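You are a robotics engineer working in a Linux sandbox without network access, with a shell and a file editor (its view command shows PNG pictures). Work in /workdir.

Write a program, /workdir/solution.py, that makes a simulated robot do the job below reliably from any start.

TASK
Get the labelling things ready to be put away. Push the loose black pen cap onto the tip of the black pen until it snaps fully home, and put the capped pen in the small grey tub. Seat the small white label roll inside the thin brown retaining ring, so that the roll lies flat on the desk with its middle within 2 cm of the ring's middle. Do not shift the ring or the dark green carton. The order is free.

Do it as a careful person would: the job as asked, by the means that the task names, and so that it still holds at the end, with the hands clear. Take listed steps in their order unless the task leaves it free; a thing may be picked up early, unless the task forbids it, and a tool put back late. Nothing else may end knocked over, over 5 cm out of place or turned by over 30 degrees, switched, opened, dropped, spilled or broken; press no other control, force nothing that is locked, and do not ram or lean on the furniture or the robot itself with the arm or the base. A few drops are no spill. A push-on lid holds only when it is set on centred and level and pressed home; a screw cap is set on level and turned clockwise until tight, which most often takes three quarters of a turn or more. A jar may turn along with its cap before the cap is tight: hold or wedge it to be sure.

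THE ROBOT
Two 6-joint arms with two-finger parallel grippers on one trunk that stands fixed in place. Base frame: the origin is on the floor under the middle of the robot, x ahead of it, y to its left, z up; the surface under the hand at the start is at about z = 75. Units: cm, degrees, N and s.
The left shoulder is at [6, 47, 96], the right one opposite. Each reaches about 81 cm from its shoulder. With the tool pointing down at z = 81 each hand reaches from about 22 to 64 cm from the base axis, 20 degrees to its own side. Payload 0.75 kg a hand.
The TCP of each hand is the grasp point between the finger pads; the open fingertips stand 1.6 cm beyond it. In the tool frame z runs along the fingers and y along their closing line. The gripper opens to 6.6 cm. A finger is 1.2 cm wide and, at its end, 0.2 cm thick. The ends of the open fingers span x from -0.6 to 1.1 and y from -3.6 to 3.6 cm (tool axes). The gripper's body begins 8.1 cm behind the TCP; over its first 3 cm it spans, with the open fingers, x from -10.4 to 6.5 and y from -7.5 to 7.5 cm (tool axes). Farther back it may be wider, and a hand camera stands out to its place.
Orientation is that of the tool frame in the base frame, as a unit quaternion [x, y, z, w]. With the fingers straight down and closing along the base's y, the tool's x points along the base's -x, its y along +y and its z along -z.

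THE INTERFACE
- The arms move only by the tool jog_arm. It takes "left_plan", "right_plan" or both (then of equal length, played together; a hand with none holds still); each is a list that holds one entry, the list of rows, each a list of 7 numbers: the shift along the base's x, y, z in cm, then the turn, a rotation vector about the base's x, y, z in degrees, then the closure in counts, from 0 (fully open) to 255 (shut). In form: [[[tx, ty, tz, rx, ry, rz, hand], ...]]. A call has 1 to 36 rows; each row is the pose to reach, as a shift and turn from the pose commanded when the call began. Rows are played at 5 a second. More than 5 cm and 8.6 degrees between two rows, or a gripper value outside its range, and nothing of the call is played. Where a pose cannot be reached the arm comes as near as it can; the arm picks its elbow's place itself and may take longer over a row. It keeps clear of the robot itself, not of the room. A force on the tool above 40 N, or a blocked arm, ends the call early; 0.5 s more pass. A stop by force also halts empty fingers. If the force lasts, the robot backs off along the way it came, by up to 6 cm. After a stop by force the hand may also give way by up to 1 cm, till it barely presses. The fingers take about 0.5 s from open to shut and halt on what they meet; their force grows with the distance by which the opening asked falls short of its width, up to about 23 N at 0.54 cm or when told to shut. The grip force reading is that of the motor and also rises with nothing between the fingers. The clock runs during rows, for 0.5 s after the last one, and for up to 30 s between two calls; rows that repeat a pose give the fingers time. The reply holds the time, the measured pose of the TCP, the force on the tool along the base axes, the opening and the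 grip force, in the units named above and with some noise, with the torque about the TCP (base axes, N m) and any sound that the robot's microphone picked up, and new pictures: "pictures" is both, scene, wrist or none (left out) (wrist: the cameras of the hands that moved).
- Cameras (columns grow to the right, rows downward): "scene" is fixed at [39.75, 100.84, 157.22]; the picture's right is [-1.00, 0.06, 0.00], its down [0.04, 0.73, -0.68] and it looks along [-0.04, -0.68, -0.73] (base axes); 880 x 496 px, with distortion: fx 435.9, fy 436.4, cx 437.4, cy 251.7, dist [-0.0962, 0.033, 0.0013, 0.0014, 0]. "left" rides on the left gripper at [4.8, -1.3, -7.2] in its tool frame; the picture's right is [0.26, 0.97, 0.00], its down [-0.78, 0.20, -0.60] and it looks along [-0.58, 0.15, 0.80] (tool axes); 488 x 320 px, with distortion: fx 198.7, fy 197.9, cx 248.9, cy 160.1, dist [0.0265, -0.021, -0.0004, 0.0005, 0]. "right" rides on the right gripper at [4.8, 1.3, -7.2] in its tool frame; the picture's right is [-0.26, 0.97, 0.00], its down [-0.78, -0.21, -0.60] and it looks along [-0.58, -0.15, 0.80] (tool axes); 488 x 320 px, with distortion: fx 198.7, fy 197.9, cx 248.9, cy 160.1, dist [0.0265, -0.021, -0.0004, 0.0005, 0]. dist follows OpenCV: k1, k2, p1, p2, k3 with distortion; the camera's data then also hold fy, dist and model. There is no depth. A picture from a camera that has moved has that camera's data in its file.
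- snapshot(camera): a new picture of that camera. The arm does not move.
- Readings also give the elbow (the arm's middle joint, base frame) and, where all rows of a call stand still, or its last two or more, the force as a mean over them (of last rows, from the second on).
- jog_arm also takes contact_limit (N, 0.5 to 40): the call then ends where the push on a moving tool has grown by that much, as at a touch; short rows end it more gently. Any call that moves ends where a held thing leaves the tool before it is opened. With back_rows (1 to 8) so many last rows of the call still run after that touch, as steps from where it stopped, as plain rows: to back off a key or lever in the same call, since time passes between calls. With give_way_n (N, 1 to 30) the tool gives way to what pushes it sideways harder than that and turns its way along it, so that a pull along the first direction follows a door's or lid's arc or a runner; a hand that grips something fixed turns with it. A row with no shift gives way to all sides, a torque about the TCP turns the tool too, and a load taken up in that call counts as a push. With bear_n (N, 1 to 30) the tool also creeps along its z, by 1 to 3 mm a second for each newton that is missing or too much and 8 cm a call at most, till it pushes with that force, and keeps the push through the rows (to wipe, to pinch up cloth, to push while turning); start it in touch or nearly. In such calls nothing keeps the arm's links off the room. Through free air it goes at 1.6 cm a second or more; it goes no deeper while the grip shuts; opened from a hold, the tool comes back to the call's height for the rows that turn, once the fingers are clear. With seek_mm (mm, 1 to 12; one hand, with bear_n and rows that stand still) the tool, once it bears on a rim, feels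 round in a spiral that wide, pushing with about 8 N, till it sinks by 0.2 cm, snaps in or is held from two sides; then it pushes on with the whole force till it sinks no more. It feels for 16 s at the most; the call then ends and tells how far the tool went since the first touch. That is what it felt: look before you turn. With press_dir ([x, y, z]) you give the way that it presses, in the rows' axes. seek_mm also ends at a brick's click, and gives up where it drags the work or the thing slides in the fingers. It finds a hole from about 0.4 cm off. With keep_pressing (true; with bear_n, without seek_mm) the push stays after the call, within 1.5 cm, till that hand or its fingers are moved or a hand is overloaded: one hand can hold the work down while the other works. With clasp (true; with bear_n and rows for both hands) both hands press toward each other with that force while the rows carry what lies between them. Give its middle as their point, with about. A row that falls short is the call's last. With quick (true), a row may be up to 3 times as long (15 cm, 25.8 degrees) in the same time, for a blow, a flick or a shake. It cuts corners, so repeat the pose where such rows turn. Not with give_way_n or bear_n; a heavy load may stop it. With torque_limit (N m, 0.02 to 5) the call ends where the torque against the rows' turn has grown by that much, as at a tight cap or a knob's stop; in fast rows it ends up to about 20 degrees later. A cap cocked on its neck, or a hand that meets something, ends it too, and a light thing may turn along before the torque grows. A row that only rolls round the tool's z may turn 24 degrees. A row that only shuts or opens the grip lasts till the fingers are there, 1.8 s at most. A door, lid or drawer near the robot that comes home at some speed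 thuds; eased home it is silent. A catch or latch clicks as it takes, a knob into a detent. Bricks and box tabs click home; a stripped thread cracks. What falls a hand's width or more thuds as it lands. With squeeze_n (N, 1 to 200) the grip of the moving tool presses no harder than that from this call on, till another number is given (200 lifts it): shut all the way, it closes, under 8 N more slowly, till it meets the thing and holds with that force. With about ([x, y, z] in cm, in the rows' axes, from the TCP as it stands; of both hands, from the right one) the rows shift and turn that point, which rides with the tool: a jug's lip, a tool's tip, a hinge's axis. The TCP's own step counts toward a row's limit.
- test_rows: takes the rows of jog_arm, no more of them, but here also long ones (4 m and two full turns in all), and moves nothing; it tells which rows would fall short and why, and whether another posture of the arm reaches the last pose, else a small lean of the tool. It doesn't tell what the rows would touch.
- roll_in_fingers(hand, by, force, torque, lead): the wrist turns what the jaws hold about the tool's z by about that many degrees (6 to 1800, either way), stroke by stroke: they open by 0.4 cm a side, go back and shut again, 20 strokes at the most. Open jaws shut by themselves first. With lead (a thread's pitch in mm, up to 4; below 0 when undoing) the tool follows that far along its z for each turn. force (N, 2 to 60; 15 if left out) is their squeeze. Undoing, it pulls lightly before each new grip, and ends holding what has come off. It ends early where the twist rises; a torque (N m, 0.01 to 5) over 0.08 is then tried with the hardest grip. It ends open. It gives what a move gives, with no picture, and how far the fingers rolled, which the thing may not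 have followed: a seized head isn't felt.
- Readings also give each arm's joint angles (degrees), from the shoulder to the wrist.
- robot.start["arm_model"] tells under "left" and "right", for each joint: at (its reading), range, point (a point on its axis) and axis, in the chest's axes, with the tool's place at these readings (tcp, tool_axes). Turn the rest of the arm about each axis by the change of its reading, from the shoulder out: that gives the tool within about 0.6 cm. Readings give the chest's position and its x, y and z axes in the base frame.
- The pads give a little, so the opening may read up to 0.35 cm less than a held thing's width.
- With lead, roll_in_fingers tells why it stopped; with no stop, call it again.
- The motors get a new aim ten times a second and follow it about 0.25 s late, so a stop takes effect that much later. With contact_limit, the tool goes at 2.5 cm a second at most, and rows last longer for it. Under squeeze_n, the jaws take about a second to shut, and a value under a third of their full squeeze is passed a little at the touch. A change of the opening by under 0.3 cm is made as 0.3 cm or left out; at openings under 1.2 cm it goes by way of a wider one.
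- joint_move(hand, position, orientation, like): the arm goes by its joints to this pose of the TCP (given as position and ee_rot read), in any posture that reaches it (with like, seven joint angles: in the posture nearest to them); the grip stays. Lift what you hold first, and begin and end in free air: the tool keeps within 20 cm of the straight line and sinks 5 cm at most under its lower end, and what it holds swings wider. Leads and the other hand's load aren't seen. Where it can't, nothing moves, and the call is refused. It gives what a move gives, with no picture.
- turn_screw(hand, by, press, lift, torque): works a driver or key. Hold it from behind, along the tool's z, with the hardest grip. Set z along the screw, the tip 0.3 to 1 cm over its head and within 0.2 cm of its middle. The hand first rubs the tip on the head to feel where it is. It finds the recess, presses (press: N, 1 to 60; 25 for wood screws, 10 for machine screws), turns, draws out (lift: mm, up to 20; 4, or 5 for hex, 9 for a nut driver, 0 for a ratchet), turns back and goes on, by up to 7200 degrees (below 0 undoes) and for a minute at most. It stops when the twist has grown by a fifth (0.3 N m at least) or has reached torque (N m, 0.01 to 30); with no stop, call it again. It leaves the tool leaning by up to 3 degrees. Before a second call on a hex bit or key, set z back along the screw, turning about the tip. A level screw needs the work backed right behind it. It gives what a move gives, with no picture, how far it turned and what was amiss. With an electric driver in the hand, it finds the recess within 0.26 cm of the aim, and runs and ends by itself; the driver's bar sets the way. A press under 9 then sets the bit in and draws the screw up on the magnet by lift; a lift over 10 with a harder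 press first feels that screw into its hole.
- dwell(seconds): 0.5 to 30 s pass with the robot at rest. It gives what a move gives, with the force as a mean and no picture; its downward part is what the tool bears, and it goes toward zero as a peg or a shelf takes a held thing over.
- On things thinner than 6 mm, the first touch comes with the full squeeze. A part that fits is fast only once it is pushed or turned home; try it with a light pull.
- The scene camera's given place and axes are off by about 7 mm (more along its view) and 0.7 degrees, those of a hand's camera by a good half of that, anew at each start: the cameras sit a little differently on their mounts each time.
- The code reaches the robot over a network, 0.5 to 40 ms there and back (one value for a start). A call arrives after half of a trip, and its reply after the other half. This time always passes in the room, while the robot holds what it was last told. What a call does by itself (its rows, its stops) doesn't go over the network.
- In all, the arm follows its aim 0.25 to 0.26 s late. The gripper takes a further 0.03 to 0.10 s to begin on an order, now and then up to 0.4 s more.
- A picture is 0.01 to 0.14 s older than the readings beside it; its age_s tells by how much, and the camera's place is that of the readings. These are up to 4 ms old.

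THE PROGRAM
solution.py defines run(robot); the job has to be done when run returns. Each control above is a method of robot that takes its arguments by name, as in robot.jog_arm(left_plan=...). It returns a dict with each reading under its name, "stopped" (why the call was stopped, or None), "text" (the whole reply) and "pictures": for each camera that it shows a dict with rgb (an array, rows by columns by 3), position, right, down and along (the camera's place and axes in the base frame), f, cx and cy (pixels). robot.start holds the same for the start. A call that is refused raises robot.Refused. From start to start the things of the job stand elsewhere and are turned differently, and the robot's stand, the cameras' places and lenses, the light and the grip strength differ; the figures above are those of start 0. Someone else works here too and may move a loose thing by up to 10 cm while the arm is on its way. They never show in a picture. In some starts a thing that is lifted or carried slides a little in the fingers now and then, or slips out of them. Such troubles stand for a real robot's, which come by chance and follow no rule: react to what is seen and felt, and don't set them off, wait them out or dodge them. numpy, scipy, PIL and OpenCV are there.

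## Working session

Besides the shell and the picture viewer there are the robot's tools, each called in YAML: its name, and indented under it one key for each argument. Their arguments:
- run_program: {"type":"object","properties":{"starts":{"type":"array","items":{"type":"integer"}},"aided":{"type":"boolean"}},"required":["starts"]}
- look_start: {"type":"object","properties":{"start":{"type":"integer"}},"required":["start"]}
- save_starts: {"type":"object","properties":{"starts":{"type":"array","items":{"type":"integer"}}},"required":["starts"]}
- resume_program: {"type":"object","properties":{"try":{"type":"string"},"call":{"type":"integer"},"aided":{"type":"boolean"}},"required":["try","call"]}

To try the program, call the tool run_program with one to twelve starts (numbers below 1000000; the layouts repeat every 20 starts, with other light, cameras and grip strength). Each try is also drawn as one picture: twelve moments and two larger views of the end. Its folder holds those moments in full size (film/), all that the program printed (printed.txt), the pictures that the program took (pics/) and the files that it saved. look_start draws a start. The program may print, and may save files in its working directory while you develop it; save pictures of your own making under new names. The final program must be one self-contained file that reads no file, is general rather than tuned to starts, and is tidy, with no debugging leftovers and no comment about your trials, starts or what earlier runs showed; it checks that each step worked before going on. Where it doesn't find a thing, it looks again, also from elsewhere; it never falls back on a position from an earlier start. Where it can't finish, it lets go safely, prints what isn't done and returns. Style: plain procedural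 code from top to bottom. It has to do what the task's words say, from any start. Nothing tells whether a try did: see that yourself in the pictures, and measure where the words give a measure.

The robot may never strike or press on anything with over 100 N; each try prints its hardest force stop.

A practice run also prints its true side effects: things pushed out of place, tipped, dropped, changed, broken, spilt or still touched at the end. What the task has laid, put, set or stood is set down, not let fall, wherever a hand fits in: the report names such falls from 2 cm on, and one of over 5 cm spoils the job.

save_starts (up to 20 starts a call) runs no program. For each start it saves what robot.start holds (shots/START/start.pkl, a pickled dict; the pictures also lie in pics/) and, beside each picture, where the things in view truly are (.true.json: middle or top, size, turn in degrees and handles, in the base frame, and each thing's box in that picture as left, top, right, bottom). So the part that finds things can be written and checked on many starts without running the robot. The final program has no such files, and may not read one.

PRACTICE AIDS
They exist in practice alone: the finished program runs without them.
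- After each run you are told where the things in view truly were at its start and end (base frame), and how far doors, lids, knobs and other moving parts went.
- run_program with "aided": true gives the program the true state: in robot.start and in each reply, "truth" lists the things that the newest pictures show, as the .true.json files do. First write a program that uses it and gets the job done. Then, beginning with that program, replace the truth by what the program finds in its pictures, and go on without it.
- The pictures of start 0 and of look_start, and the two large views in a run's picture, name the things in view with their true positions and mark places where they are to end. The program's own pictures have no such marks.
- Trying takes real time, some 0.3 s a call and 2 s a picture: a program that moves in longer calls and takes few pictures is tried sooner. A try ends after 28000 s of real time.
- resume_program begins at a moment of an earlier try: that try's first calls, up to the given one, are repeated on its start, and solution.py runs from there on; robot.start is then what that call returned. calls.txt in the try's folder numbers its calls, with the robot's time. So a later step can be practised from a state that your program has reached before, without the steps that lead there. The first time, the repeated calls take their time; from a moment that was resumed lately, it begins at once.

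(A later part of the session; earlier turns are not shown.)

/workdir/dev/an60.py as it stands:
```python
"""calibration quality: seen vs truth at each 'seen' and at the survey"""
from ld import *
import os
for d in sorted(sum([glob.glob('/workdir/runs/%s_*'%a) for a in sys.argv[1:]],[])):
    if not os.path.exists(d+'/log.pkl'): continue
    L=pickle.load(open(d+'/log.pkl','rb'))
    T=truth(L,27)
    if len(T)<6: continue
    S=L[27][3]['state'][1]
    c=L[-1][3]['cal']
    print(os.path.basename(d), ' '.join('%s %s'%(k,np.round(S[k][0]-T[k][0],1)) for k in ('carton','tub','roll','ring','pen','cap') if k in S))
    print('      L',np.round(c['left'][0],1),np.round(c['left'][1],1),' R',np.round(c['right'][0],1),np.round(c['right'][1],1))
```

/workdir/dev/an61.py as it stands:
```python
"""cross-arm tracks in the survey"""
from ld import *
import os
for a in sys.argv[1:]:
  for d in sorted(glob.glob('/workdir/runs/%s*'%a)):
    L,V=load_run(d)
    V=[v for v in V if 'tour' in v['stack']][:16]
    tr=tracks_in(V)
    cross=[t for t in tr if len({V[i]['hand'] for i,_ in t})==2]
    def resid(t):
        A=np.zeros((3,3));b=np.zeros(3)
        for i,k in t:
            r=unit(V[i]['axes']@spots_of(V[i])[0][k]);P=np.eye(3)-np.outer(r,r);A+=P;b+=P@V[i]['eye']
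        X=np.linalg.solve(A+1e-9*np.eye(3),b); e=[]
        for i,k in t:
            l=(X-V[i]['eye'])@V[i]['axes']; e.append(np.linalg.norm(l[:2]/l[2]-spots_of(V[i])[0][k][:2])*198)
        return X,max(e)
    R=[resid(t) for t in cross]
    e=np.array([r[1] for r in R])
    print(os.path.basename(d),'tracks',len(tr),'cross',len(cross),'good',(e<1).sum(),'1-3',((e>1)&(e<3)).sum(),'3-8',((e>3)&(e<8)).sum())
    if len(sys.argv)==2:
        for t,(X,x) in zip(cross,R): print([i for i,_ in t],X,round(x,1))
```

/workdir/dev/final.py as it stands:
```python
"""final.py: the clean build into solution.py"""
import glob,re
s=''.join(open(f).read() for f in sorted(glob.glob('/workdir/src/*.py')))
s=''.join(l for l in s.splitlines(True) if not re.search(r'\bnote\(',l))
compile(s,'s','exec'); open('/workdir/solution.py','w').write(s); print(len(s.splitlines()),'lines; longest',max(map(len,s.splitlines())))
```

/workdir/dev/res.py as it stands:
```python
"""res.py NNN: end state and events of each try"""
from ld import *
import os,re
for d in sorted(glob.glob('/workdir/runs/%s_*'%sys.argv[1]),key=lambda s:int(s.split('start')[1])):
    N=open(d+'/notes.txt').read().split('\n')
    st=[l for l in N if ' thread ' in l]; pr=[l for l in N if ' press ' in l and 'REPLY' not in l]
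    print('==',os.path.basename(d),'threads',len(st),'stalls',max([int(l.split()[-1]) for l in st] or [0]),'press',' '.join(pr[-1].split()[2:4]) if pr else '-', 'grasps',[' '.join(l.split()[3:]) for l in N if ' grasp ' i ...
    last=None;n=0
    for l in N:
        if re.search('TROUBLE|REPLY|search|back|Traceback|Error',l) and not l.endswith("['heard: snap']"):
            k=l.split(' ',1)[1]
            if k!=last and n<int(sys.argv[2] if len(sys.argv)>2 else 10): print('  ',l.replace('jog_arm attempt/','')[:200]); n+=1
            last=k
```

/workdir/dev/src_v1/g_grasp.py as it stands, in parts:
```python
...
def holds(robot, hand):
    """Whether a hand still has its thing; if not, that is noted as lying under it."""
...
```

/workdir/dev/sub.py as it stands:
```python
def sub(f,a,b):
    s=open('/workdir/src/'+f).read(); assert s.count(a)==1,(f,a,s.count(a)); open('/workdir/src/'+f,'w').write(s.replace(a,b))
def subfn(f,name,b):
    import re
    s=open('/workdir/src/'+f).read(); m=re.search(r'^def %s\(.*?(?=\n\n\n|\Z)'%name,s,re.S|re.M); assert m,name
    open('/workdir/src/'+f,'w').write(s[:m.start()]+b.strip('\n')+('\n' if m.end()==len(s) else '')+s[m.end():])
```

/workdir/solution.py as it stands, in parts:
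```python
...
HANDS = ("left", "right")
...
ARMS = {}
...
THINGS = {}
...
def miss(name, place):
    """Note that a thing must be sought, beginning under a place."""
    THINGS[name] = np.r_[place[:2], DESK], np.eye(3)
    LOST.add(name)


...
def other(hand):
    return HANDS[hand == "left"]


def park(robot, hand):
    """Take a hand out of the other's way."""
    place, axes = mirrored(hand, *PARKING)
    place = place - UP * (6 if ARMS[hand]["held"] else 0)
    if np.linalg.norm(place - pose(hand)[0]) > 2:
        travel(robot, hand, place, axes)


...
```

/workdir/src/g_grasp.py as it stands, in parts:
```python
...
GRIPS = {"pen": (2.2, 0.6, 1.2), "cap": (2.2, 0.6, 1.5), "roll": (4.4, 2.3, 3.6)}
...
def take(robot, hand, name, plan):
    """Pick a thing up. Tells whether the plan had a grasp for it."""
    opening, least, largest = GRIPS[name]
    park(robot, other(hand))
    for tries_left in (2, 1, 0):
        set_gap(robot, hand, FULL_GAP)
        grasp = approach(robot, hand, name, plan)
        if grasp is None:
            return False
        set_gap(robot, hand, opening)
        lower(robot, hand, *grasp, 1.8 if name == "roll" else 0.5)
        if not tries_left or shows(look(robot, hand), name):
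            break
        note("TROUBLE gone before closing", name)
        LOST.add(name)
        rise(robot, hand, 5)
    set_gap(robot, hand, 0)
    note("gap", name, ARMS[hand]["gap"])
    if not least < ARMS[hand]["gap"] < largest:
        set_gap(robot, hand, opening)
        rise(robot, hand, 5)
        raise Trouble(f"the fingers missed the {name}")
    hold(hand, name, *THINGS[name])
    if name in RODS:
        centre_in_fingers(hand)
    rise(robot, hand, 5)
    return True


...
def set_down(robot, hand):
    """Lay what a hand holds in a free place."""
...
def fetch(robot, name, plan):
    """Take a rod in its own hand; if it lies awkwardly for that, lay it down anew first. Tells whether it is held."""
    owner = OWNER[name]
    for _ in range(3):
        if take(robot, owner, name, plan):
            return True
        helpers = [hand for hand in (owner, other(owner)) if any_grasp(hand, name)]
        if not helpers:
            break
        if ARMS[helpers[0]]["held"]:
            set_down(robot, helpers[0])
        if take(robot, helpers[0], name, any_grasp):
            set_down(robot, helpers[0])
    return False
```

run_program:
  starts: [51,52,53,54,55,56]
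  aided: true

```text
start 51: the program ran to its end; ended at 295 s after 183 calls; force stops 0; side effects: none; picture: runs/030_start51/film.png
truly, at the start (base frame, cm): gel pen middle [57.0, 4.2, 85.8], turned -90.0 degrees; desk waste tub middle [46.2, 17.3, 78.0], turned -40.0 degrees; small label roll middle [56.0, -11.4, 76.8], turned -13.0 degrees; bare desk strip top [47.7, 13.0, 75.0], turned -90.0 degrees; pen cap middle [52.7, -3.5, 85.7], turned 0.0 degrees; sealed cragfil carton middle [53.0, 0.0, 80.1], turned -90.0 degrees; brown rubber band middle [50.5, -31.9, 75.1], turned -89.0 degrees; tester switch middle [69.4, -24.6, 78.9], turned to -12.0 degrees (shut -12.0, open 12.0); sponge middle [67.0, -40.0, 76.6]
truly, at the end (base frame, cm): gel pen middle [46.6, 17.4, 77.9], turned 101.0 degrees; desk waste tub middle [45.6, 17.1, 78.0], turned -41.0 degrees; small label roll middle [50.3, -31.8, 76.8], turned 18.0 degrees; bare desk strip top [47.7, 13.0, 75.0], turned -90.0 degrees; brown rubber band middle [50.5, -31.9, 75.1], turned -89.0 degrees; pen cap middle [40.4, 15.9, 76.2], turned -99.0 degrees; near dust flap of the y-series carton middle [61.7, 52.5, 86.7], turned to 142.0 degrees (shut 0.0, open 150.0); tester switch middle [69.4, -24.6, 78.9], turned to -12.0 degrees (shut -12.0, open 12.0); sponge middle [67.0, -40.0, 76.6]; y-series carton tuck flap middle [72.8, 46.1, 95.7], turned to 18.0 degrees (shut 4.0, open 90.0); y-series carton lid middle [72.8, 46.0, 90.4], turned to 100.0 degrees (shut 0.0, open 175.0); sealed cragfil carton middle [53.0, 0.0, 80.1], turned -90.0 degrees; lot k pouch middle [72.1, 37.3, 77.2]; lot k pouch middle [72.0, 37.4, 76.3]; test key middle [74.8, -24.6, 78.8], slid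 to -0.0 (shut 0.0, open 0.2); protective film middle [71.9, 22.4, 75.6], its own corners [[63.4, 25.4, 75.6], [63.9, 18.5, 75.6], [79.6, 19.6, 75.6], [79.1, 26.5, 75.6]], 100% lying open
truly, parts that move: tester switch turns from -12 (shut) to 12 (open) degrees: -12 at the start, -12 to -12 on the way, -12 at the end; near dust flap of the y-series carton turns from 0 (shut) to 150 (open) degrees: 142 at the start, 142 to 142 on the way, 142 at the end; y-series carton tuck flap turns from 4 (shut) to 90 (open) degrees: 18 at the start, 18 to 18 on the way, 18 at the end; y-series carton lid turns from 0 (shut) to 175 (open) degrees: 100 at the start, 100 to 100 on the way, 100 at the end; test key slides from 0 (shut) to 2 (open) mm: -0 at the start, -0 to -0 on the way, -0 at the end; contact bar turns from 0 (shut) to 110 (open) degrees: 110 at the start, 110 to 110 on the way, 110 at the end
done: cap the pen
done: put the pen in the tub
done: seat the roll in the ring

start 52: the program ran to its end; ended at 261 s after 160 calls; force stops 0; side effects: none; picture: runs/030_start52/film.png
truly, at the start (base frame, cm): gel pen middle [57.0, -0.8, 85.8], turned -90.0 degrees; desk waste tub middle [46.6, 8.9, 78.0], turned 60.0 degrees; small label roll middle [57.9, -31.4, 76.8], turned -64.0 degrees; bare desk strip top [47.7, 8.0, 75.0], turned -90.0 degrees; brown rubber band middle [40.7, -26.7, 75.1], turned -89.0 degrees; pen cap middle [52.7, -8.5, 85.7], turned 0.0 degrees; near dust flap of the y-series carton middle [61.7, 47.5, 86.7], turned to 142.0 degrees (shut 0.0, open 150.0); sealed cragfil carton middle [53.0, -5.0, 80.1], turned -90.0 degrees; ink pad middle [67.0, 62.0, 75.6], turned -90.0 degrees; tester switch middle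 [69.4, -29.6, 78.9], turned to -12.0 degrees (shut -12.0, open 12.0); y-series carton tuck flap middle [72.8, 41.1, 95.7], turned to 18.0 degrees (shut 4.0, open 90.0); sponge middle [67.0, -45.0, 76.6]; rubber stamp middle [76.0, 62.0, 78.9], turned -90.0 degrees; y-series carton lid middle [72.8, 41.0, 90.4], turned to 100.0 degrees (shut 0.0, open 175.0)
truly, at the end (base frame, cm): gel pen middle [45.5, 8.8, 77.9], turned -81.0 degrees; desk waste tub middle [46.6, 8.9, 78.0], turned 60.0 degrees; small label roll middle [40.7, -26.6, 76.8], turned -60.0 degrees; bare desk strip top [47.7, 8.0, 75.0], turned -90.0 degrees; brown rubber band middle [40.7, -26.7, 75.1], turned -89.0 degrees; near dust flap of the y-series carton middle [61.7, 47.5, 86.7], turned to 142.0 degrees (shut 0.0, open 150.0); pen cap middle [51.9, 9.6, 76.2], turned 72.0 degrees; sealed cragfil carton middle [53.0, -5.0, 80.1], turned -90.0 degrees; tester switch middle [69.4, -29.6, 78.9], turned to -12.0 degrees (shut -12.0, open 12.0); y-series carton tuck flap middle [72.8, 41.1, 95.7], turned to 18.0 degrees (shut 4.0, open 90.0); y-series carton lid middle [72.8, 41.0, 90.4], turned to 100.0 degrees (shut 0.0, open 175.0); sponge middle [67.0, -45.0, 76.6]; lot k pouch middle [72.1, 32.4, 77.2]; lot k pouch middle [71.9, 32.4, 76.3]; test key middle [74.8, -29.6, 78.8], slid to -0.0 (shut 0.0, open 0.2); protective film middle [71.9, 17.5, 75.6], its own corners [[63.4, 20.4, 75.6], [63.9, 13.5, 75.6], [79.6, 14.6, 75.6], [79.1, 21.5, 75.6]], 100% lying open
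truly, parts that move: near dust flap of the y-series carton turns from 0 (shut) to 150 (open) degrees: 142 at the start, 142 to 142 on the way, 142 at the end; tester switch turns from -12 (shut) to 12 (open) degrees: -12 at the start, -12 to -12 on the way, -12 at the end; y-series carton tuck flap turns from 4 (shut) to 90 (open) degrees: 18 at the start, 18 to 18 on the way, 18 at the end; y-series carton lid turns from 0 (shut) to 175 (open) degrees: 100 at the start, 100 to 100 on the way, 100 at the end; test key slides from 0 (shut) to 2 (open) mm: -0 at the start, -0 to -0 on the way, -0 at the end; contact bar turns from 0 (shut) to 110 (open) degrees: 110 at the start, 110 to 110 on the way, 110 at the end
done: cap the pen
done: put the pen in the tub
done: seat the roll in the ring

start 53: the program ran to its end; ended at 250 s after 169 calls; force stops 0; side effects: none; picture: runs/030_start53/film.png
truly, at the start (base frame, cm): gel pen middle [52.0, 4.2, 85.8], turned -90.0 degrees; desk waste tub middle [41.2, 29.4, 78.0], turned 149.0 degrees; small label roll middle [39.4, -17.7, 76.8], turned -102.0 degrees; bare desk strip top [42.7, 13.0, 75.0], turned -90.0 degrees; pen cap middle [47.7, -3.5, 85.7], turned 0.0 degrees; sealed cragfil carton middle [48.0, 0.0, 80.1], turned -90.0 degrees; near dust flap of the y-series carton middle [56.7, 52.5, 86.7], turned to 142.0 degrees (shut 0.0, open 150.0); brown rubber band middle [45.5, -36.0, 75.1], turned -89.0 degrees; ink pad middle [62.0, 67.0, 75.6], turned -90.0 degrees; y-series carton tuck flap middle [67.8, 46.1, 95.7], turned to 18.0 degrees (shut 4.0, open 90.0); tester switch middle [64.4, -24.6, 78.9], turned to -12.0 degrees (shut -12.0, open 12.0); y-series carton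 lid middle [67.8, 46.0, 90.4], turned to 100.0 degrees (shut 0.0, open 175.0)
truly, at the end (base frame, cm): gel pen middle [42.1, 29.8, 77.9], turned 119.0 degrees; desk waste tub middle [41.2, 29.4, 78.0], turned 149.0 degrees; small label roll middle [45.6, -35.9, 76.8], turned -101.0 degrees; bare desk strip top [42.7, 13.0, 75.0], turned -90.0 degrees; pen cap middle [36.3, 27.2, 76.2], turned -87.0 degrees; brown rubber band middle [45.5, -36.0, 75.1], turned -89.0 degrees; near dust flap of the y-series carton middle [56.7, 52.5, 86.7], turned to 142.0 degrees (shut 0.0, open 150.0); tester switch middle [64.4, -24.6, 78.9], turned to -12.0 degrees (shut -12.0, open 12.0); sponge middle [62.0, -40.0, 76.6]; y-series carton tuck flap middle [67.8, 46.1, 95.7], turned to 18.0 degrees (shut 4.0, open 90.0); y-series carton lid middle [67.8, 46.0, 90.4], turned to 100.0 degrees (shut 0.0, open 175.0); lot k pouch middle [67.1, 37.3, 77.2]; protective film middle [66.9, 22.4, 75.6], its own corners [[58.4, 25.4, 75.6], [58.9, 18.5, 75.6], [74.6, 19.6, 75.6], [74.1, 26.5, 75.6]], 100% lying open; filmed phone screen middle [66.5, 22.5, 75.4], turned -86.0 degrees; lot k pouch middle [67.0, 37.4, 76.3]; lot k pouch middle [66.7, 37.3, 75.4]
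truly, parts that move: near dust flap of the y-series carton turns from 0 (shut) to 150 (open) degrees: 142 at the start, 142 to 142 on the way, 142 at the end; y-series carton tuck flap turns from 4 (shut) to 90 (open) degrees: 18 at the start, 18 to 18 on the way, 18 at the end; tester switch turns from -12 (shut) to 12 (open) degrees: -12 at the start, -12 to -12 on the way, -12 at the end; y-series carton lid turns from 0 (shut) to 175 (open) degrees: 100 at the start, 100 to 100 on the way, 100 at the end; test key slides from 0 (shut) to 2 (open) mm: -0 at the start, -0 to -0 on the way, -0 at the end; contact bar turns from 0 (shut) to 110 (open) degrees: 110 at the start, 110 to 110 on the way, 110 at the end
done: cap the pen
done: put the pen in the tub
done: seat the roll in the ring

start 54: the program ran to its end; ended at 264 s after 175 calls; force stops 0; side effects: none; picture: runs/030_start54/film.png
truly, at the start (base frame, cm): gel pen middle [52.0, 4.2, 85.8], turned -90.0 degrees; desk waste tub middle [36.0, 16.8, 78.0], turned 42.0 degrees; small label roll middle [38.0, -20.8, 76.8], turned -155.0 degrees; bare desk strip top [42.7, 13.0, 75.0], turned -90.0 degrees; pen cap middle [47.7, -3.5, 85.7], turned 0.0 degrees; brown rubber band middle [38.4, -33.5, 75.1], turned -89.0 degrees; near dust flap of the y-series carton middle [56.7, 52.5, 86.7], turned to 142.0 degrees (shut 0.0, open 150.0); sealed cragfil carton middle [48.0, 0.0, 80.1], turned -90.0 degrees; ink pad middle [62.0, 67.0, 75.6], turned -90.0 degrees; tester switch middle [64.4, -24.6, 78.9], turned to -12.0 degrees (shut -12.0, open 12.0); y-series carton tuck flap middle [67.8, 46.1, 95.7], turned to 18.0 degrees (shut 4.0, open 90.0); test key middle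 [69.8, -24.6, 78.8], slid to -0.0 (shut 0.0, open 0.2); y-series carton lid middle [67.8, 46.0, 90.4], turned to 100.0 degrees (shut 0.0, open 175.0); sponge middle [62.0, -40.0, 76.6]; rubber stamp middle [71.0, 67.0, 78.9], turned -90.0 degrees; screen tester middle [71.0, -19.0, 77.4], turned -90.0 degrees
truly, at the end (base frame, cm): gel pen middle [36.4, 16.7, 78.0], turned 76.0 degrees; desk waste tub middle [35.3, 16.9, 78.0], turned 42.0 degrees; small label roll middle [38.6, -33.5, 76.8], turned -147.0 degrees; bare desk strip top [42.7, 13.0, 75.0], turned -90.0 degrees; brown rubber band middle [38.4, -33.5, 75.1], turned -89.0 degrees; pen cap middle [30.1, 17.9, 76.2], turned -122.0 degrees; near dust flap of the y-series carton middle [56.7, 52.5, 86.7], turned to 142.0 degrees (shut 0.0, open 150.0); tester switch middle [64.4, -24.6, 78.9], turned to -12.0 degrees (shut -12.0, open 12.0); sponge middle [62.0, -40.0, 76.6]; y-series carton tuck flap middle [67.8, 46.1, 95.7], turned to 18.0 degrees (shut 4.0, open 90.0); y-series carton lid middle [67.8, 46.0, 90.4], turned to 100.0 degrees (shut 0.0, open 175.0); lot k pouch middle [67.1, 37.4, 77.2]; test key middle [69.8, -24.6, 78.8], slid to -0.0 (shut 0.0, open 0.2); lot k pouch middle [66.9, 37.4, 76.3]; protective film middle [66.9, 22.5, 75.6], its own corners [[58.4, 25.4, 75.6], [58.9, 18.5, 75.6], [74.6, 19.6, 75.6], [74.1, 26.5, 75.6]], 100% lying open; filmed phone screen middle [66.5, 22.5, 75.4], turned -86.0 degrees
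truly, parts that move: near dust flap of the y-series carton turns from 0 (shut) to 150 (open) degrees: 142 at the start, 142 to 142 on the way, 142 at the end; tester switch turns from -12 (shut) to 12 (open) degrees: -12 at the start, -12 to -12 on the way, -12 at the end; y-series carton tuck flap turns from 4 (shut) to 90 (open) degrees: 18 at the start, 18 to 18 on the way, 18 at the end; test key slides from 0 (shut) to 2 (open) mm: -0 at the start, -0 to -0 on the way, -0 at the end; y-series carton lid turns from 0 (shut) to 175 (open) degrees: 100 at the start, 100 to 100 on the way, 100 at the end; contact bar turns from 0 (shut) to 110 (open) degrees: 110 at the start, 110 to 110 on the way, 110 at the end
done: cap the pen
done: put the pen in the tub
done: seat the roll in the ring

start 55: the program ran to its end; ended at 237 s after 161 calls; force stops 0; side effects: none; picture: runs/030_start55/film.png
truly, at the start (base frame, cm): gel pen middle [52.0, -0.8, 85.8], turned -90.0 degrees; desk waste tub middle [42.0, 9.3, 78.0], turned -159.0 degrees; small label roll middle [50.0, -28.0, 76.8], turned -90.0 degrees; bare desk strip top [42.7, 8.0, 75.0], turned -90.0 degrees; pen cap middle [47.7, -8.5, 85.7], turned 0.0 degrees; sealed cragfil carton middle [48.0, -5.0, 80.1], turned -90.0 degrees; brown rubber band middle [34.1, -29.0, 75.1], turned -91.0 degrees; bare phone screen middle [66.2, 8.5, 75.4], turned -93.0 degrees; protective film middle [66.9, 17.4, 75.6], its own corners [[58.4, 20.4, 75.6], [58.9, 13.5, 75.6], [74.6, 14.6, 75.6], [74.1, 21.5, 75.6]], 100% lying open; filmed phone screen middle [66.5, 17.5, 75.4], turned -86.0 degrees; silicone work mat middle [67.5, 8.0, 75.1], turned -89.0 degrees; lot h pouch middle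 [67.1, -1.8, 75.6]
truly, at the end (base frame, cm): gel pen middle [42.3, 10.2, 77.9], turned 173.0 degrees; desk waste tub middle [42.0, 9.2, 78.0], turned -159.0 degrees; small label roll middle [34.1, -29.0, 76.8], turned -89.0 degrees; bare desk strip top [42.7, 8.0, 75.0], turned -90.0 degrees; brown rubber band middle [34.1, -29.0, 75.1], turned -91.0 degrees; near dust flap of the y-series carton middle [56.7, 47.5, 86.7], turned to 142.0 degrees (shut 0.0, open 150.0); y-series carton tuck flap middle [67.8, 41.1, 95.7], turned to 18.0 degrees (shut 4.0, open 90.0); y-series carton lid middle [67.8, 41.0, 90.4], turned to 100.0 degrees (shut 0.0, open 175.0); tester switch middle [64.4, -29.6, 78.9], turned to -12.0 degrees (shut -12.0, open 12.0); sealed cragfil carton middle [48.0, -5.0, 80.1], turned -90.0 degrees; lot k pouch middle [67.1, 32.3, 77.2]; sponge middle [62.0, -45.0, 76.6]; lot k pouch middle [67.0, 32.4, 76.3]; lot k pouch middle [66.7, 32.3, 75.4]; test key middle [69.8, -29.6, 78.8], slid to -0.0 (shut 0.0, open 0.2); pen cap middle [40.7, 4.0, 76.2], turned -44.0 degrees
truly, parts that move: near dust flap of the y-series carton turns from 0 (shut) to 150 (open) degrees: 142 at the start, 142 to 142 on the way, 142 at the end; y-series carton tuck flap turns from 4 (shut) to 90 (open) degrees: 18 at the start, 18 to 18 on the way, 18 at the end; y-series carton lid turns from 0 (shut) to 175 (open) degrees: 100 at the start, 100 to 100 on the way, 100 at the end; tester switch turns from -12 (shut) to 12 (open) degrees: -12 at the start, -12 to -12 on the way, -12 at the end; test key slides from 0 (shut) to 2 (open) mm: -0 at the start, -0 to -0 on the way, -0 at the end; contact bar turns from 0 (shut) to 110 (open) degrees: 110 at the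 start, 110 to 110 on the way, 110 at the end
done: cap the pen
done: put the pen in the tub
done: seat the roll in the ring

start 56: the program ran to its end; ended at 265 s after 168 calls; force stops 0; side effects: none; picture: runs/030_start56/film.png
truly, at the start (base frame, cm): gel pen middle [57.0, 4.2, 85.8], turned -90.0 degrees; desk waste tub middle [43.1, 15.9, 78.0], turned 93.0 degrees; small label roll middle [51.5, -19.7, 76.8], turned 2.0 degrees; bare desk strip top [47.7, 13.0, 75.0], turned -90.0 degrees; pen cap middle [52.7, -3.5, 85.7], turned 0.0 degrees; sealed cragfil carton middle [53.0, 0.0, 80.1], turned -90.0 degrees; brown rubber band middle [40.0, -34.8, 75.1], turned -89.0 degrees
truly, at the end (base frame, cm): gel pen middle [42.3, 15.2, 77.9], turned -51.0 degrees; desk waste tub middle [43.1, 15.9, 78.0], turned 94.0 degrees; small label roll middle [40.1, -34.8, 76.8], turned 6.0 degrees; bare desk strip top [47.7, 13.0, 75.0], turned -90.0 degrees; brown rubber band middle [40.0, -34.8, 75.1], turned -89.0 degrees; pen cap middle [47.1, 19.4, 76.3], turned 86.0 degrees; near dust flap of the y-series carton middle [61.7, 52.5, 86.7], turned to 142.0 degrees (shut 0.0, open 150.0); tester switch middle [69.4, -24.6, 78.9], turned to -12.0 degrees (shut -12.0, open 12.0); sponge middle [67.0, -40.0, 76.6]; y-series carton tuck flap middle [72.8, 46.1, 95.7], turned to 18.0 degrees (shut 4.0, open 90.0); y-series carton lid middle [72.8, 46.0, 90.4], turned to 100.0 degrees (shut 0.0, open 175.0); sealed cragfil carton middle [53.0, 0.1, 80.1], turned -90.0 degrees; lot k pouch middle [72.1, 37.4, 77.2]; protective film middle [71.9, 22.5, 75.6], its own corners [[63.4, 25.4, 75.6], [63.9, 18.5, 75.6], [79.6, 19.6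, 75.6], [79.1, 26.5, 75.6]], 100% lying open; filmed phone screen middle [71.5, 22.5, 75.4], turned -86.0 degrees; lot k pouch middle [71.9, 37.4, 76.3]
truly, parts that move: near dust flap of the y-series carton turns from 0 (shut) to 150 (open) degrees: 142 at the start, 142 to 142 on the way, 142 at the end; y-series carton tuck flap turns from 4 (shut) to 90 (open) degrees: 18 at the start, 18 to 18 on the way, 18 at the end; tester switch turns from -12 (shut) to 12 (open) degrees: -12 at the start, -12 to -12 on the way, -12 at the end; y-series carton lid turns from 0 (shut) to 175 (open) degrees: 100 at the start, 100 to 100 on the way, 100 at the end; test key slides from 0 (shut) to 2 (open) mm: -0 at the start, -0 to -0 on the way, -0 at the end; contact bar turns from 0 (shut) to 110 (open) degrees: 110 at the start, 110 to 110 on the way, 110 at the end
done: cap the pen
done: put the pen in the tub
done: seat the roll in the ring
```

```bash
cd /workdir/dev; python3 res.py 030; python3 an60.py 030 | grep -v "^   "; sed -i 's/\[:16\]/[:18]/' an61.py; python3 an61.py 030 099; for r in ../runs/030_*; do head -1 $r/notes.txt;  grep -E "gauge cap" $r/notes.txt | head -1; grep -E " down " $r/notes.txt | cut -d' ' -f1,5- | tr '\n' ';'; echo; done
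```

```text
== 030_start51 threads 10 stalls 0 press 6.0 5.16 grasps ['45 0 True 0.32', '45 0 True 0.4'] 3 done
   46 search pen [52.63, -0.29, 85.49] 0.69
== 030_start52 threads 9 stalls 0 press 7.5 5.15 grasps ['45 -5 True 0.24', '45 0 True 0.4'] 3 done
== 030_start53 threads 12 stalls 0 press 6.0 5.1 grasps ['45 0 True 0.4', '45 0 True 0.4'] 3 done
== 030_start54 threads 13 stalls 0 press 6.0 5.08 grasps ['45 0 True 0.4', '45 0 True 0.4'] 3 done
   139 search roll [45.77, -26.32, 78.35] -0.0
== 030_start55 threads 17 stalls 4 press 6.0 5.13 grasps ['45 0 True 0.4', '45 0 True 0.4'] 3 done
== 030_start56 threads 10 stalls 0 press 6.0 5.1 grasps ['45 0 True 0.4', '45 0 True 0.4'] 3 done
   134 search roll [53.64, -27.24, 78.34] -0.0
030_start51 
030_start52 
030_start53 
030_start54 
030_start55 
030_start56 
030_start51 tracks 499 cross 80 good 50 1-3 19 3-8 7
030_start52 tracks 444 cross 62 good 50 1-3 10 3-8 1
030_start53 tracks 567 cross 191 good 146 1-3 31 3-8 5
030_start54 tracks 645 cross 174 good 122 1-3 26 3-8 12
030_start55 tracks 569 cross 179 good 147 1-3 24 3-8 3
030_start56 tracks 448 cross 106 good 84 1-3 18 3-8 1
31 [44, 59, 73, 84, 21, 21, 40, 32, 9, 5, 96, 92, 54, 47, 85, 60, 58, 52]
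94 gauge cap 0.6 32 0.91 24 moved [-0.15, 0.02, 0.24] [-0.22, -0.02]
61 -0.1];80 -0.0];158 0.27];159 0.23];160 0.18];173 0.19];174 0.15];175 0.15];
31 [54, 52, 67, 71, 27, 17, 63, 52, 0, 12, 70, 83, 32, 62, 65, 80, 42, 59]
79 gauge cap 0.5 24 0.91 24 moved [-0.2, -0.03, 0.46] [0.13, 0.01]
47 -0.15];48 0.08, -0.09];65 -0.09];139 0.07];152 0.02];
31 [48, 51, 57, 101, 47, 32, 62, 58, 0, 32, 86, 97, 80, 92, 127, 119, 123, 134]
82 gauge cap 0.75 24 0.91 24 moved [-0.21, -0.07, 0.6] [-0.34, -0.04]
48 0.18];49 0.04];68 -0.01];147 0.01];160 0.13];161 0.12];
31 [61, 59, 87, 83, 26, 18, 75, 67, 27, 11, 112, 99, 95, 95, 133, 110, 111, 83]
75 gauge cap 0.62 32 0.89 24 moved [-0.17, -0.07, 0.24] [-0.1, -0.01]
43 0.09];62 0.01];152 -0.15];153 -0.02, -0.11];166 0.11];167 0.1];
31 [44, 58, 67, 101, 45, 24, 76, 70, 14, 19, 89, 104, 86, 102, 89, 126, 110, 106]
76 gauge cap 0.63 32 0.95 24 moved [-0.19, 0.01, 0.86] [0.39, 0.05]
43 0.08];63 -0.04];140 0.04];153 0.03];
31 [52, 46, 67, 59, 38, 20, 74, 32, 7, 9, 80, 62, 80, 35, 91, 73, 68, 75]
74 gauge cap 0.67 19 0.92 24 moved [-0.08, 0.02, 0.5] [0.27, 0.03]
44 0.02];61 0.09];146 0.07];160 0.01];
```

```bash
cd /workdir/dev; sed -i 's/27/33/g' an60.py; python3 an60.py 030 | grep -v "^   "; grep -E "gauge|thread|press" ../runs/030_start55/notes.txt | cut -c1-120
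```

```text
030_start51 carton [-0.4 -0.4 -0.1] tub [-0.3 -0.4 -0.2] roll [-0.6 -0.3 -0.1] ring [-0.7 -0.2 -0.3] pen [-0.4 -0.5 -0. ] cap [-0.4 -0.7  0. ]
030_start52 carton [ 0.3  0.3 -0.1] tub [ 0.2  0.2 -0.2] roll [0.3 0.2 0.1] ring [ 0.4  0.2 -0.2] pen [ 0.2  0.3 -0. ] cap [ 0.4 -0.  -0. ]
030_start53 carton [ 0.2  0.7 -0.3] tub [-0.2  0.8 -0.5] roll [ 0.4  0.6 -0.2] ring [ 0.7  0.6 -0.3] pen [ 0.1  0.8 -0.3] cap [ 0.3  0.5 -0.3]
030_start54 carton [ 0.1 -0.1 -0.4] tub [-0.1 -0.1 -0.3] roll [-0.   0.  -0.2] ring [-0.   0.  -0.2] pen [-0.  -0.1 -0.3] cap [-0.  -0.3 -0.2]
030_start55 carton [-0.1  0.2 -0. ] tub [-0.1  0.1 -0.1] roll [-0.   0.3  0. ] ring [ 0.   0.2 -0.2] pen [-0.2  0.2 -0. ] cap [-0.  0.  0.]
030_start56 carton [-0.  -0.  -0.2] tub [ 0.1  0.  -0.4] roll [-0.  -0.1 -0.1] ring [ 0.1 -0.1 -0.2] pen [-0.1 -0.  -0.2] cap [ 0.2 -0.3 -0.3]
71 gauge pen 0.51 51 0.77 45 moved [0.12, 0.03, 0.27] [-0.94, -0.62]
76 gauge pen 0.66 51 0.74 87 moved [-0.06, -0.01, -0.04] [-0.12, 0.24]
76 gauge cap 0.63 32 0.95 24 moved [-0.19, 0.01, 0.86] [0.39, 0.05]
80 gauge pen 0.58 51 0.81 66 moved [-0.06, -0.0, -0.03] [1.5, 0.03]
80 gauge cap 0.62 32 0.9 24 moved [0.02, 0.0, -0.01] [-0.0, -0.0]
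81 thread 6.82 [0.06, 0.0, 0.03] 6.82 0
82 thread 6.72 [0.05, 0.0, -0.02] 6.67 0
83 thread 6.58 [0.04, 0.0, -0.06] 6.52 0
84 thread 6.45 [0.06, 0.0, 0.01] 6.37 0
85 thread 6.27 [0.11, 0.0, -0.02] 6.22 0
86 thread 6.13 [0.03, 0.0, -0.03] 6.07 0
87 thread 5.92 [-0.01, -0.0, 0.05] 5.92 0
88 thread 5.78 [-0.02, -0.0, 0.02] 5.77 0
89 thread 5.65 [-0.01, -0.0, 0.02] 5.62 0
90 thread 5.57 [-0.03, 0.0, 0.01] 5.47 0
91 thread 5.58 [-0.01, 0.0, 0.01] 5.32 0
92 thread 5.56 [-0.03, -0.0, -0.04] 5.17 0
93 thread 5.56 [-0.03, 0.0, -0.03] 5.02 0
94 thread 5.54 [-0.01, -0.0, -0.03] 5.02 1
95 thread 5.56 [0.15, -0.0, 0.07] 5.02 2
96 thread 5.56 [0.18, -0.0, 0.09] 5.02 3
97 thread 5.55 [0.13, -0.0, 0.07] 5.02 4
99 press 1.5 5.26 [-0.07, 0.0, 0.1]
100 press 3.0 5.29 [-0.05, 0.0, 0.14]
101 press 4.5 5.21 [-0.07, 0.0, 0.12]
102 REPLY jog_arm attempt/cap_pen/join/press/nudge/play None ['heard: snap']
102 press 6.0 5.13 [-0.05, 0.0, 0.11]
```

```bash
cd /workdir; cat src/c_shapes.py; grep -ho "heard: [a-z, ]*" runs/*/notes.txt | sort | uniq -c
```

```text
# -------------------------------------------------------------------- shapes
# Each gives the edges that an eye sees, as points and tangents in the thing's own frame.

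# Radius along x, which points to the pen's tip and to the cap's mouth.
PEN_PROFILE = np.array([[-6.4, 0.48], [1.6, 0.48], [5.05, 0.46], [5.25, 0.3], [5.7, 0.19]])
PEN_RINGS = [(-6.4, 0.48, -1), (-5.4, 0.48, 0), (1.6, 0.48, 0), (5.7, 0.19, 0)]
NOSE_PROFILE = np.array([[1.0, 0.46], [5.1, 0.45], [5.15, 0.33], [5.65, 0.22], [5.7, 0.17], [6.4, 0.04]])
NOSE_RINGS = [(5.1, 0.45, 0), (5.65, 0.22, 0), (1.6, 0.47, 0)]
TIP, SHOULDER, MOUTH, BORE = 6.4, 5.1, 1.8, 0.35
CAP_PROFILE = np.array([[-1.8, 0.33], [-1.0, 0.49], [1.8, 0.5]])
CAPPED_END = SHOULDER + 2 * MOUTH
CAPPED_PROFILE = np.array([[-6.4, 0.48], [7.9, 0.48], [CAPPED_END, 0.33]])
CAP_RINGS = [(-1.8, 0.33, -1), (1.8, 0.5, 1)]
CLIP_PROFILE = np.array([[-1.15, 0.11], [2.35, 0.11]])
CLIP_AT = np.array([0.0, 0.68, 0.0])
CARTON = np.array([16.5, 10.0, 10.3])
TUB = np.array([12.8, 9.8, 6.0])
ROLL_RADIUS, CORE_RADIUS, ROLL_HEIGHT = 4.0, 1.25, 3.6
RING_RADIUS = 4.75
AXIS = np.array([1.0, 0.0, 0.0])


def joined(parts):
    return tuple(np.vstack(column) for column in zip(*parts))


def circle(radius, count):
    angles = np.linspace(0, 2 * np.pi, count, endpoint=False)
    outward = np.c_[np.cos(angles), np.sin(angles), np.zeros(count)]
    return outward * radius, np.cross(UP, outward)


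def lathe_edges(profile, rings, eye):
    """The outline of a turned part; its tangents run the same way round it."""
    along = np.arange(profile[0, 0] + 0.1, profile[-1, 0], 0.2)
    radius = np.interp(along, *profile.T)
    slope = np.gradient(radius, along)[:, None]
    across = unit(np.cross(AXIS, eye))
    parts = [(np.outer(along, AXIS) + side * np.outer(radius, across), -side * AXIS - slope * across)
             for side in (-1, 1)]
    for at, radius, end in rings:
        points, tangents = (np.roll(part, 1, axis=1) for part in circle(radius, int(72 * radius)))
        half = -1 if end * (eye[0] - at) > 0 else 1
        shown = half * points @ unit(eye * [0, 1, 1]) > 0.3 * radius
        parts.append((points[shown] + at * AXIS, tangents[shown] * half * (end or 1)))
    return joined(parts)


def pen_edges(eye):
    return lathe_edges(PEN_PROFILE, PEN_RINGS, eye)


def capped_edges(eye):
    return lathe_edges(CAPPED_PROFILE, PEN_RINGS[:3], eye)


def front_edges(eye):
    """The front half of the pen from close by."""
    return lathe_edges(NOSE_PROFILE, NOSE_RINGS, eye)


def nose_edges(eye):
    """The pen's nose alone; its metal point counts twice."""
    points, tangents = front_edges(eye)
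    return joined([(points[points[:, 0] > least], tangents[points[:, 0] > least]) for least in (4.6, 5.6)])


def shell_edges(eye):
    """The cap without its clip."""
    return lathe_edges(CAP_PROFILE, CAP_RINGS, eye)


def mouth_edges(eye):
    points, tangents = (np.roll(part, 1, axis=1) for part in circle(BORE, 24))
    return points + MOUTH * AXIS, tangents


def cap_edges(eye):
    """The common outline of the cap's body and its clip."""
    body, body_tangents = shell_edges(eye)
    clip, clip_tangents = lathe_edges(CLIP_PROFILE, [], eye - CLIP_AT)
    clip += CLIP_AT

    def outside(points, tangents, profile):
        sight = unit(eye - points)
        points = points + 0.15 * np.cross(sight, tangents)
        nearest = points - sight * ((points * sight)[:, 1:].sum(1) / (sight[:, 1:] ** 2).sum(1))[:, None]
        return np.linalg.norm(nearest[:, 1:], axis=1) > np.interp(nearest[:, 0], *profile.T, -1, -1) + 0.02

    of_body = outside(body - CLIP_AT, body_tangents, CLIP_PROFILE)
    of_clip = outside(clip, clip_tangents, CAP_PROFILE)
    return joined([(body[of_body], body_tangents[of_body]), (clip[of_clip], clip_tangents[of_clip])])


def carton_edges(eye):
    """The outline of the box, and the edges of its top; the origin is the top's middle."""
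    parts, middle = [], -UP * CARTON / 2
    for length, first, second in ((0, 1, 2), (1, 0, 2), (2, 0, 1)):
        for signs in itertools.product((-1, 1), repeat=2):
            corner = np.zeros(3)
            corner[[first, second]] = signs * CARTON[[first, second]] / 2
            facing = (eye - middle - corner)[[first, second]] * signs > 0
            if facing.sum() == 1:
                steps = np.arange(0.6, CARTON[length] - 0.4, 0.6) - CARTON[length] / 2
                tangents = np.tile(np.eye(3)[length], (len(steps), 1))
                parts.append((middle + corner + tangents * steps[:, None], tangents))
    return joined(parts)


def tub_edges(eye):
    """The rim, with its rounded corners; the origin is the rim's middle."""
    corners, tangents = circle(1.3, 16)
    half = TUB[:2] / 2 - 1.3
    corners[:, :2] += np.sign(np.round(corners[:, :2], 6)) * half
    parts = [(corners, tangents)]
    for length, side in itertools.product((0, 1), (-1, 1)):
        steps = np.linspace(-half[length], half[length], int(4 * half[length]))
        tangents = np.tile(np.eye(3)[length], (len(steps), 1))
        parts.append((tangents * steps[:, None] + np.eye(3)[1 - length] * side * TUB / 2, tangents))
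    return joined(parts)


def roll_edges(eye):
    """The top's outer and inner edge, and the near side of the foot; the origin is the top's middle."""
    rim, tangents = circle(ROLL_RADIUS, 48)
    near = (rim * (eye - rim)).sum(1) > ROLL_RADIUS * 2
    return joined([(rim, tangents), circle(CORE_RADIUS, 20), (rim[near] - UP * ROLL_HEIGHT, tangents[near])])


def ring_edges(eye):
    return circle(RING_RADIUS, 72)


# ------------------------------------------------------------------- fitting

def edge_scores(view, pixels, normals, offsets, edges):
    """How much of an edge lies at each offset across a contour.

    The ring is a thin dark line, and the cap is told from what is round it by its blackness.
    """
    wide = np.r_[offsets[0] - [2.0, 1.5, 1.0, 0.5], offsets, offsets[-1] + [0.5, 1.0, 1.5, 2.0]]
    across = pixels[:, None] + normals[:, None] * wide[:, None]
    along = (normals[:, ::-1] * [1, -1])[:, None]
    image = view["black" if edges is cap_edges else "soft"]
    profile = np.mean([sample(image, across + step * along) for step in (-1.5, 0, 1.5)], axis=0)
    free = sample(view["free"], across[:, 4:-4]) > 0
    if edges is cap_edges:
        return np.maximum(profile[:, 1:-7] - profile[:, 7:-1], 0) * free * 1.4
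    if edges is mouth_edges:
        light = np.log(profile.mean(2) + 4)
        return np.clip(light[:, 1:-7] - light[:, 7:-1], 0, 1.2) * free * 0.8
    if edges is ring_edges:
        change = np.maximum((np.minimum(profile[:, 8:], profile[:, :-8]) - profile[:, 4:-4]).mean(2), 0) * 3
    else:
        change = np.linalg.norm(profile[:, 5:-3] - profile[:, 3:-5], axis=2)
    change /= np.sqrt(profile.mean((1, 2)) + 30)[:, None]
    return change / (change + 0.8) * free


def contour(view, edges, place, axes):
    """A thing's edges in a view: pixels, normals, and how each moves along its normal with the pose."""
    points, tangents = edges((view["eye"] - place) @ axes)
    points, tangents = points @ axes.T, tangents @ axes.T
    pixels = project(view, place + points)
    shown = sample(view["free"], pixels) > 0
    points, tangents, pixels = points[shown], tangents[shown], pixels[shown]
    normals = unit(project(view, place + points + 0.01 * tangents) - pixels)[:, ::-1] * [1, -1]
    slopes = np.stack([((project(view, place + points + 0.01 * axis) - pixels) * normals).sum(1) * 100
                       for axis in np.eye(3)], 1)
    return pixels, normals, np.c_[slopes @ axes, np.radians(np.cross(points, slopes)) @ axes]


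def fit_edges(views, edges, place, axes, spread, search=True):
    """Fit a shape to the edges in some views, from a pose that is known to within spread.

    The spread is three shifts and three turns in the thing's own axes. Gives the pose, the
    mean strength of the edges found, and how many points of them the views show.
    """
    if not views:
        return place, axes, 0.0, 0
    spread = np.array(spread, float) + 1e-4
    state, chance = np.zeros(6 + 2 * len(views)), np.random.default_rng(0)
    prior = np.diag(np.r_[spread, np.full(2 * len(views), 0.7 if len(views) > 1 else 0.01)] ** -2)
    for span in ([16] if search else []) + [3, 2, 1.5, 1.5, 1.5]:
        offsets, rows, scores = np.arange(-span - 0.5, span + 0.6, 0.5), [], []
        for k, view in enumerate(views):
            pixels, normals, slopes = contour(view, edges, place + axes @ state[:3], axes @ turn(state[3:6]))
            scores.append(edge_scores(view, pixels + state[6 + 2 * k:8 + 2 * k], normals, offsets, edges))
            rows.append(np.c_[slopes, np.kron(np.eye(len(views))[k], normals)])
        rows, scores = np.vstack(rows), np.vstack(scores)
        if len(rows) < 12:
            return place, axes, 0.0, 0
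        if span > 3:
            scores = cv2.GaussianBlur(scores, (7, 1), 1.5)
            for scale in (1.0, 0.5, 0.25):
                tries = state[:6] + chance.normal(size=(1500, 6)) * spread * scale
                tries[0] = state[:6]
                at = np.clip(np.round((tries @ rows[:, :6].T - offsets[0]) * 2), 0, len(offsets) - 1).astype(int)
                worth = scores[np.arange(len(scores)), at].mean(1) - 0.004 * ((tries / spread) ** 2).sum(1)
                state[:6] = tries[worth.argmax()]
            continue
        found, strength = peak(scores * np.exp(-0.15 * (offsets / span) ** 2), offsets)
        change = np.zeros(len(state))
        for _ in range(4):
            weights = 2 * strength ** 2 / (1 + ((found - rows @ change) / (0.3 * span)) ** 2)
            change = np.linalg.solve((rows.T * weights) @ rows + prior, (rows.T * weights) @ found - prior @ state)
        state += change
    support = np.mean(strength * (np.abs(found - rows @ change) < 0.9))
    return place + axes @ state[:3], axes @ turn(state[3:6]), support, len(rows)


def best_fit(view, edges, starts, spread):
    """The strongest of the fits that begin at some poses."""
    return max((fit_edges([view], edges, *start, spread) for start in starts), key=lambda fit: fit[2] * min(fit[3], 24))
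      1 heard: pop
     58 heard: snap
      5 heard: thud
      5 heard: thud, thud
      1 heard: thud, thud, thud
```

```bash
cd /workdir/dev; python3 - <<'E'
from sub import *
sub('g_grasp.py','''    opening, least, largest = GRIPS[name]
    park(robot, other(hand))
''','''    opening, least, largest = GRIPS[name]
    for holder in HANDS:
        if holds(holder, name) or (holder == hand and ARMS[hand]["held"]):
            set_down(robot, holder)
    if name not in THINGS:
        miss(name, THINGS["carton"][0])
    park(robot, other(hand))
''')
sub('g_grasp.py','''        if ARMS[helpers[0]]["held"]:
            set_down(robot, helpers[0])
''','')
E
python3 final.py; python3 -m pyflakes ../solution.py; python3 -m pycodestyle --max-line-length=120 ../solution.py | head; awk 'length>120{print NR": "$0}' ../solution.py; python3 - <<'E'
import ast,re
s=open('/workdir/solution.py').read(); t=ast.parse(s)
names=[n.name for n in t.body if isinstance(n,ast.FunctionDef)]+[x.id for n in t.body if isinstance(n,ast.Assign) for tg in n.targets for x in ast.walk(tg) if isinstance(x,ast.Name)]
for n in names:
    if len(re.findall(r'\b'+n+r'\b',s))<2: print('unused',n)
for f in t.body:
    if isinstance(f,ast.FunctionDef):
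        st={x.id for x in ast.walk(f) if isinstance(x,ast.Name) and isinstance(x.ctx,ast.Store)}|{a.arg for a in f.args.args}
        ld={x.id for x in ast.walk(f) if isinstance(x,ast.Name) and isinstance(x.ctx,ast.Load)}
        if st-ld-{'_'}: print(f.name,st-ld-{'_'})
        sh=st&set(names)
        if sh: print('shadows',f.name,sh)
E
```

```text
1691 lines; longest 129
823:         weight = (sample(view["free"], pixels) > 0).all((2, 3)) * (30 * sight[:, 2:] / (sight ** 2).sum(1)[:, None]) ** 2
853:         scores[(np.linalg.norm(places - places[best], axis=1) < 1.5) & (np.cos(np.radians(headings - headings[best])) > 0.5)] = 0
1359:         if distances(points, name).min() > 1.9 and np.linalg.norm((points - THINGS["ring"][0])[:, :2], axis=1).min() > 6.5:
shadows posture {'swing'}
mouth_edges {'eye'}
tub_edges {'eye'}
ring_edges {'eye'}
shadows fit_edges {'search'}
shadows find {'rise'}
shadows cleared {'rise'}
python3.13: No module named pyflakes
python3.13: No module named pycodestyle
```

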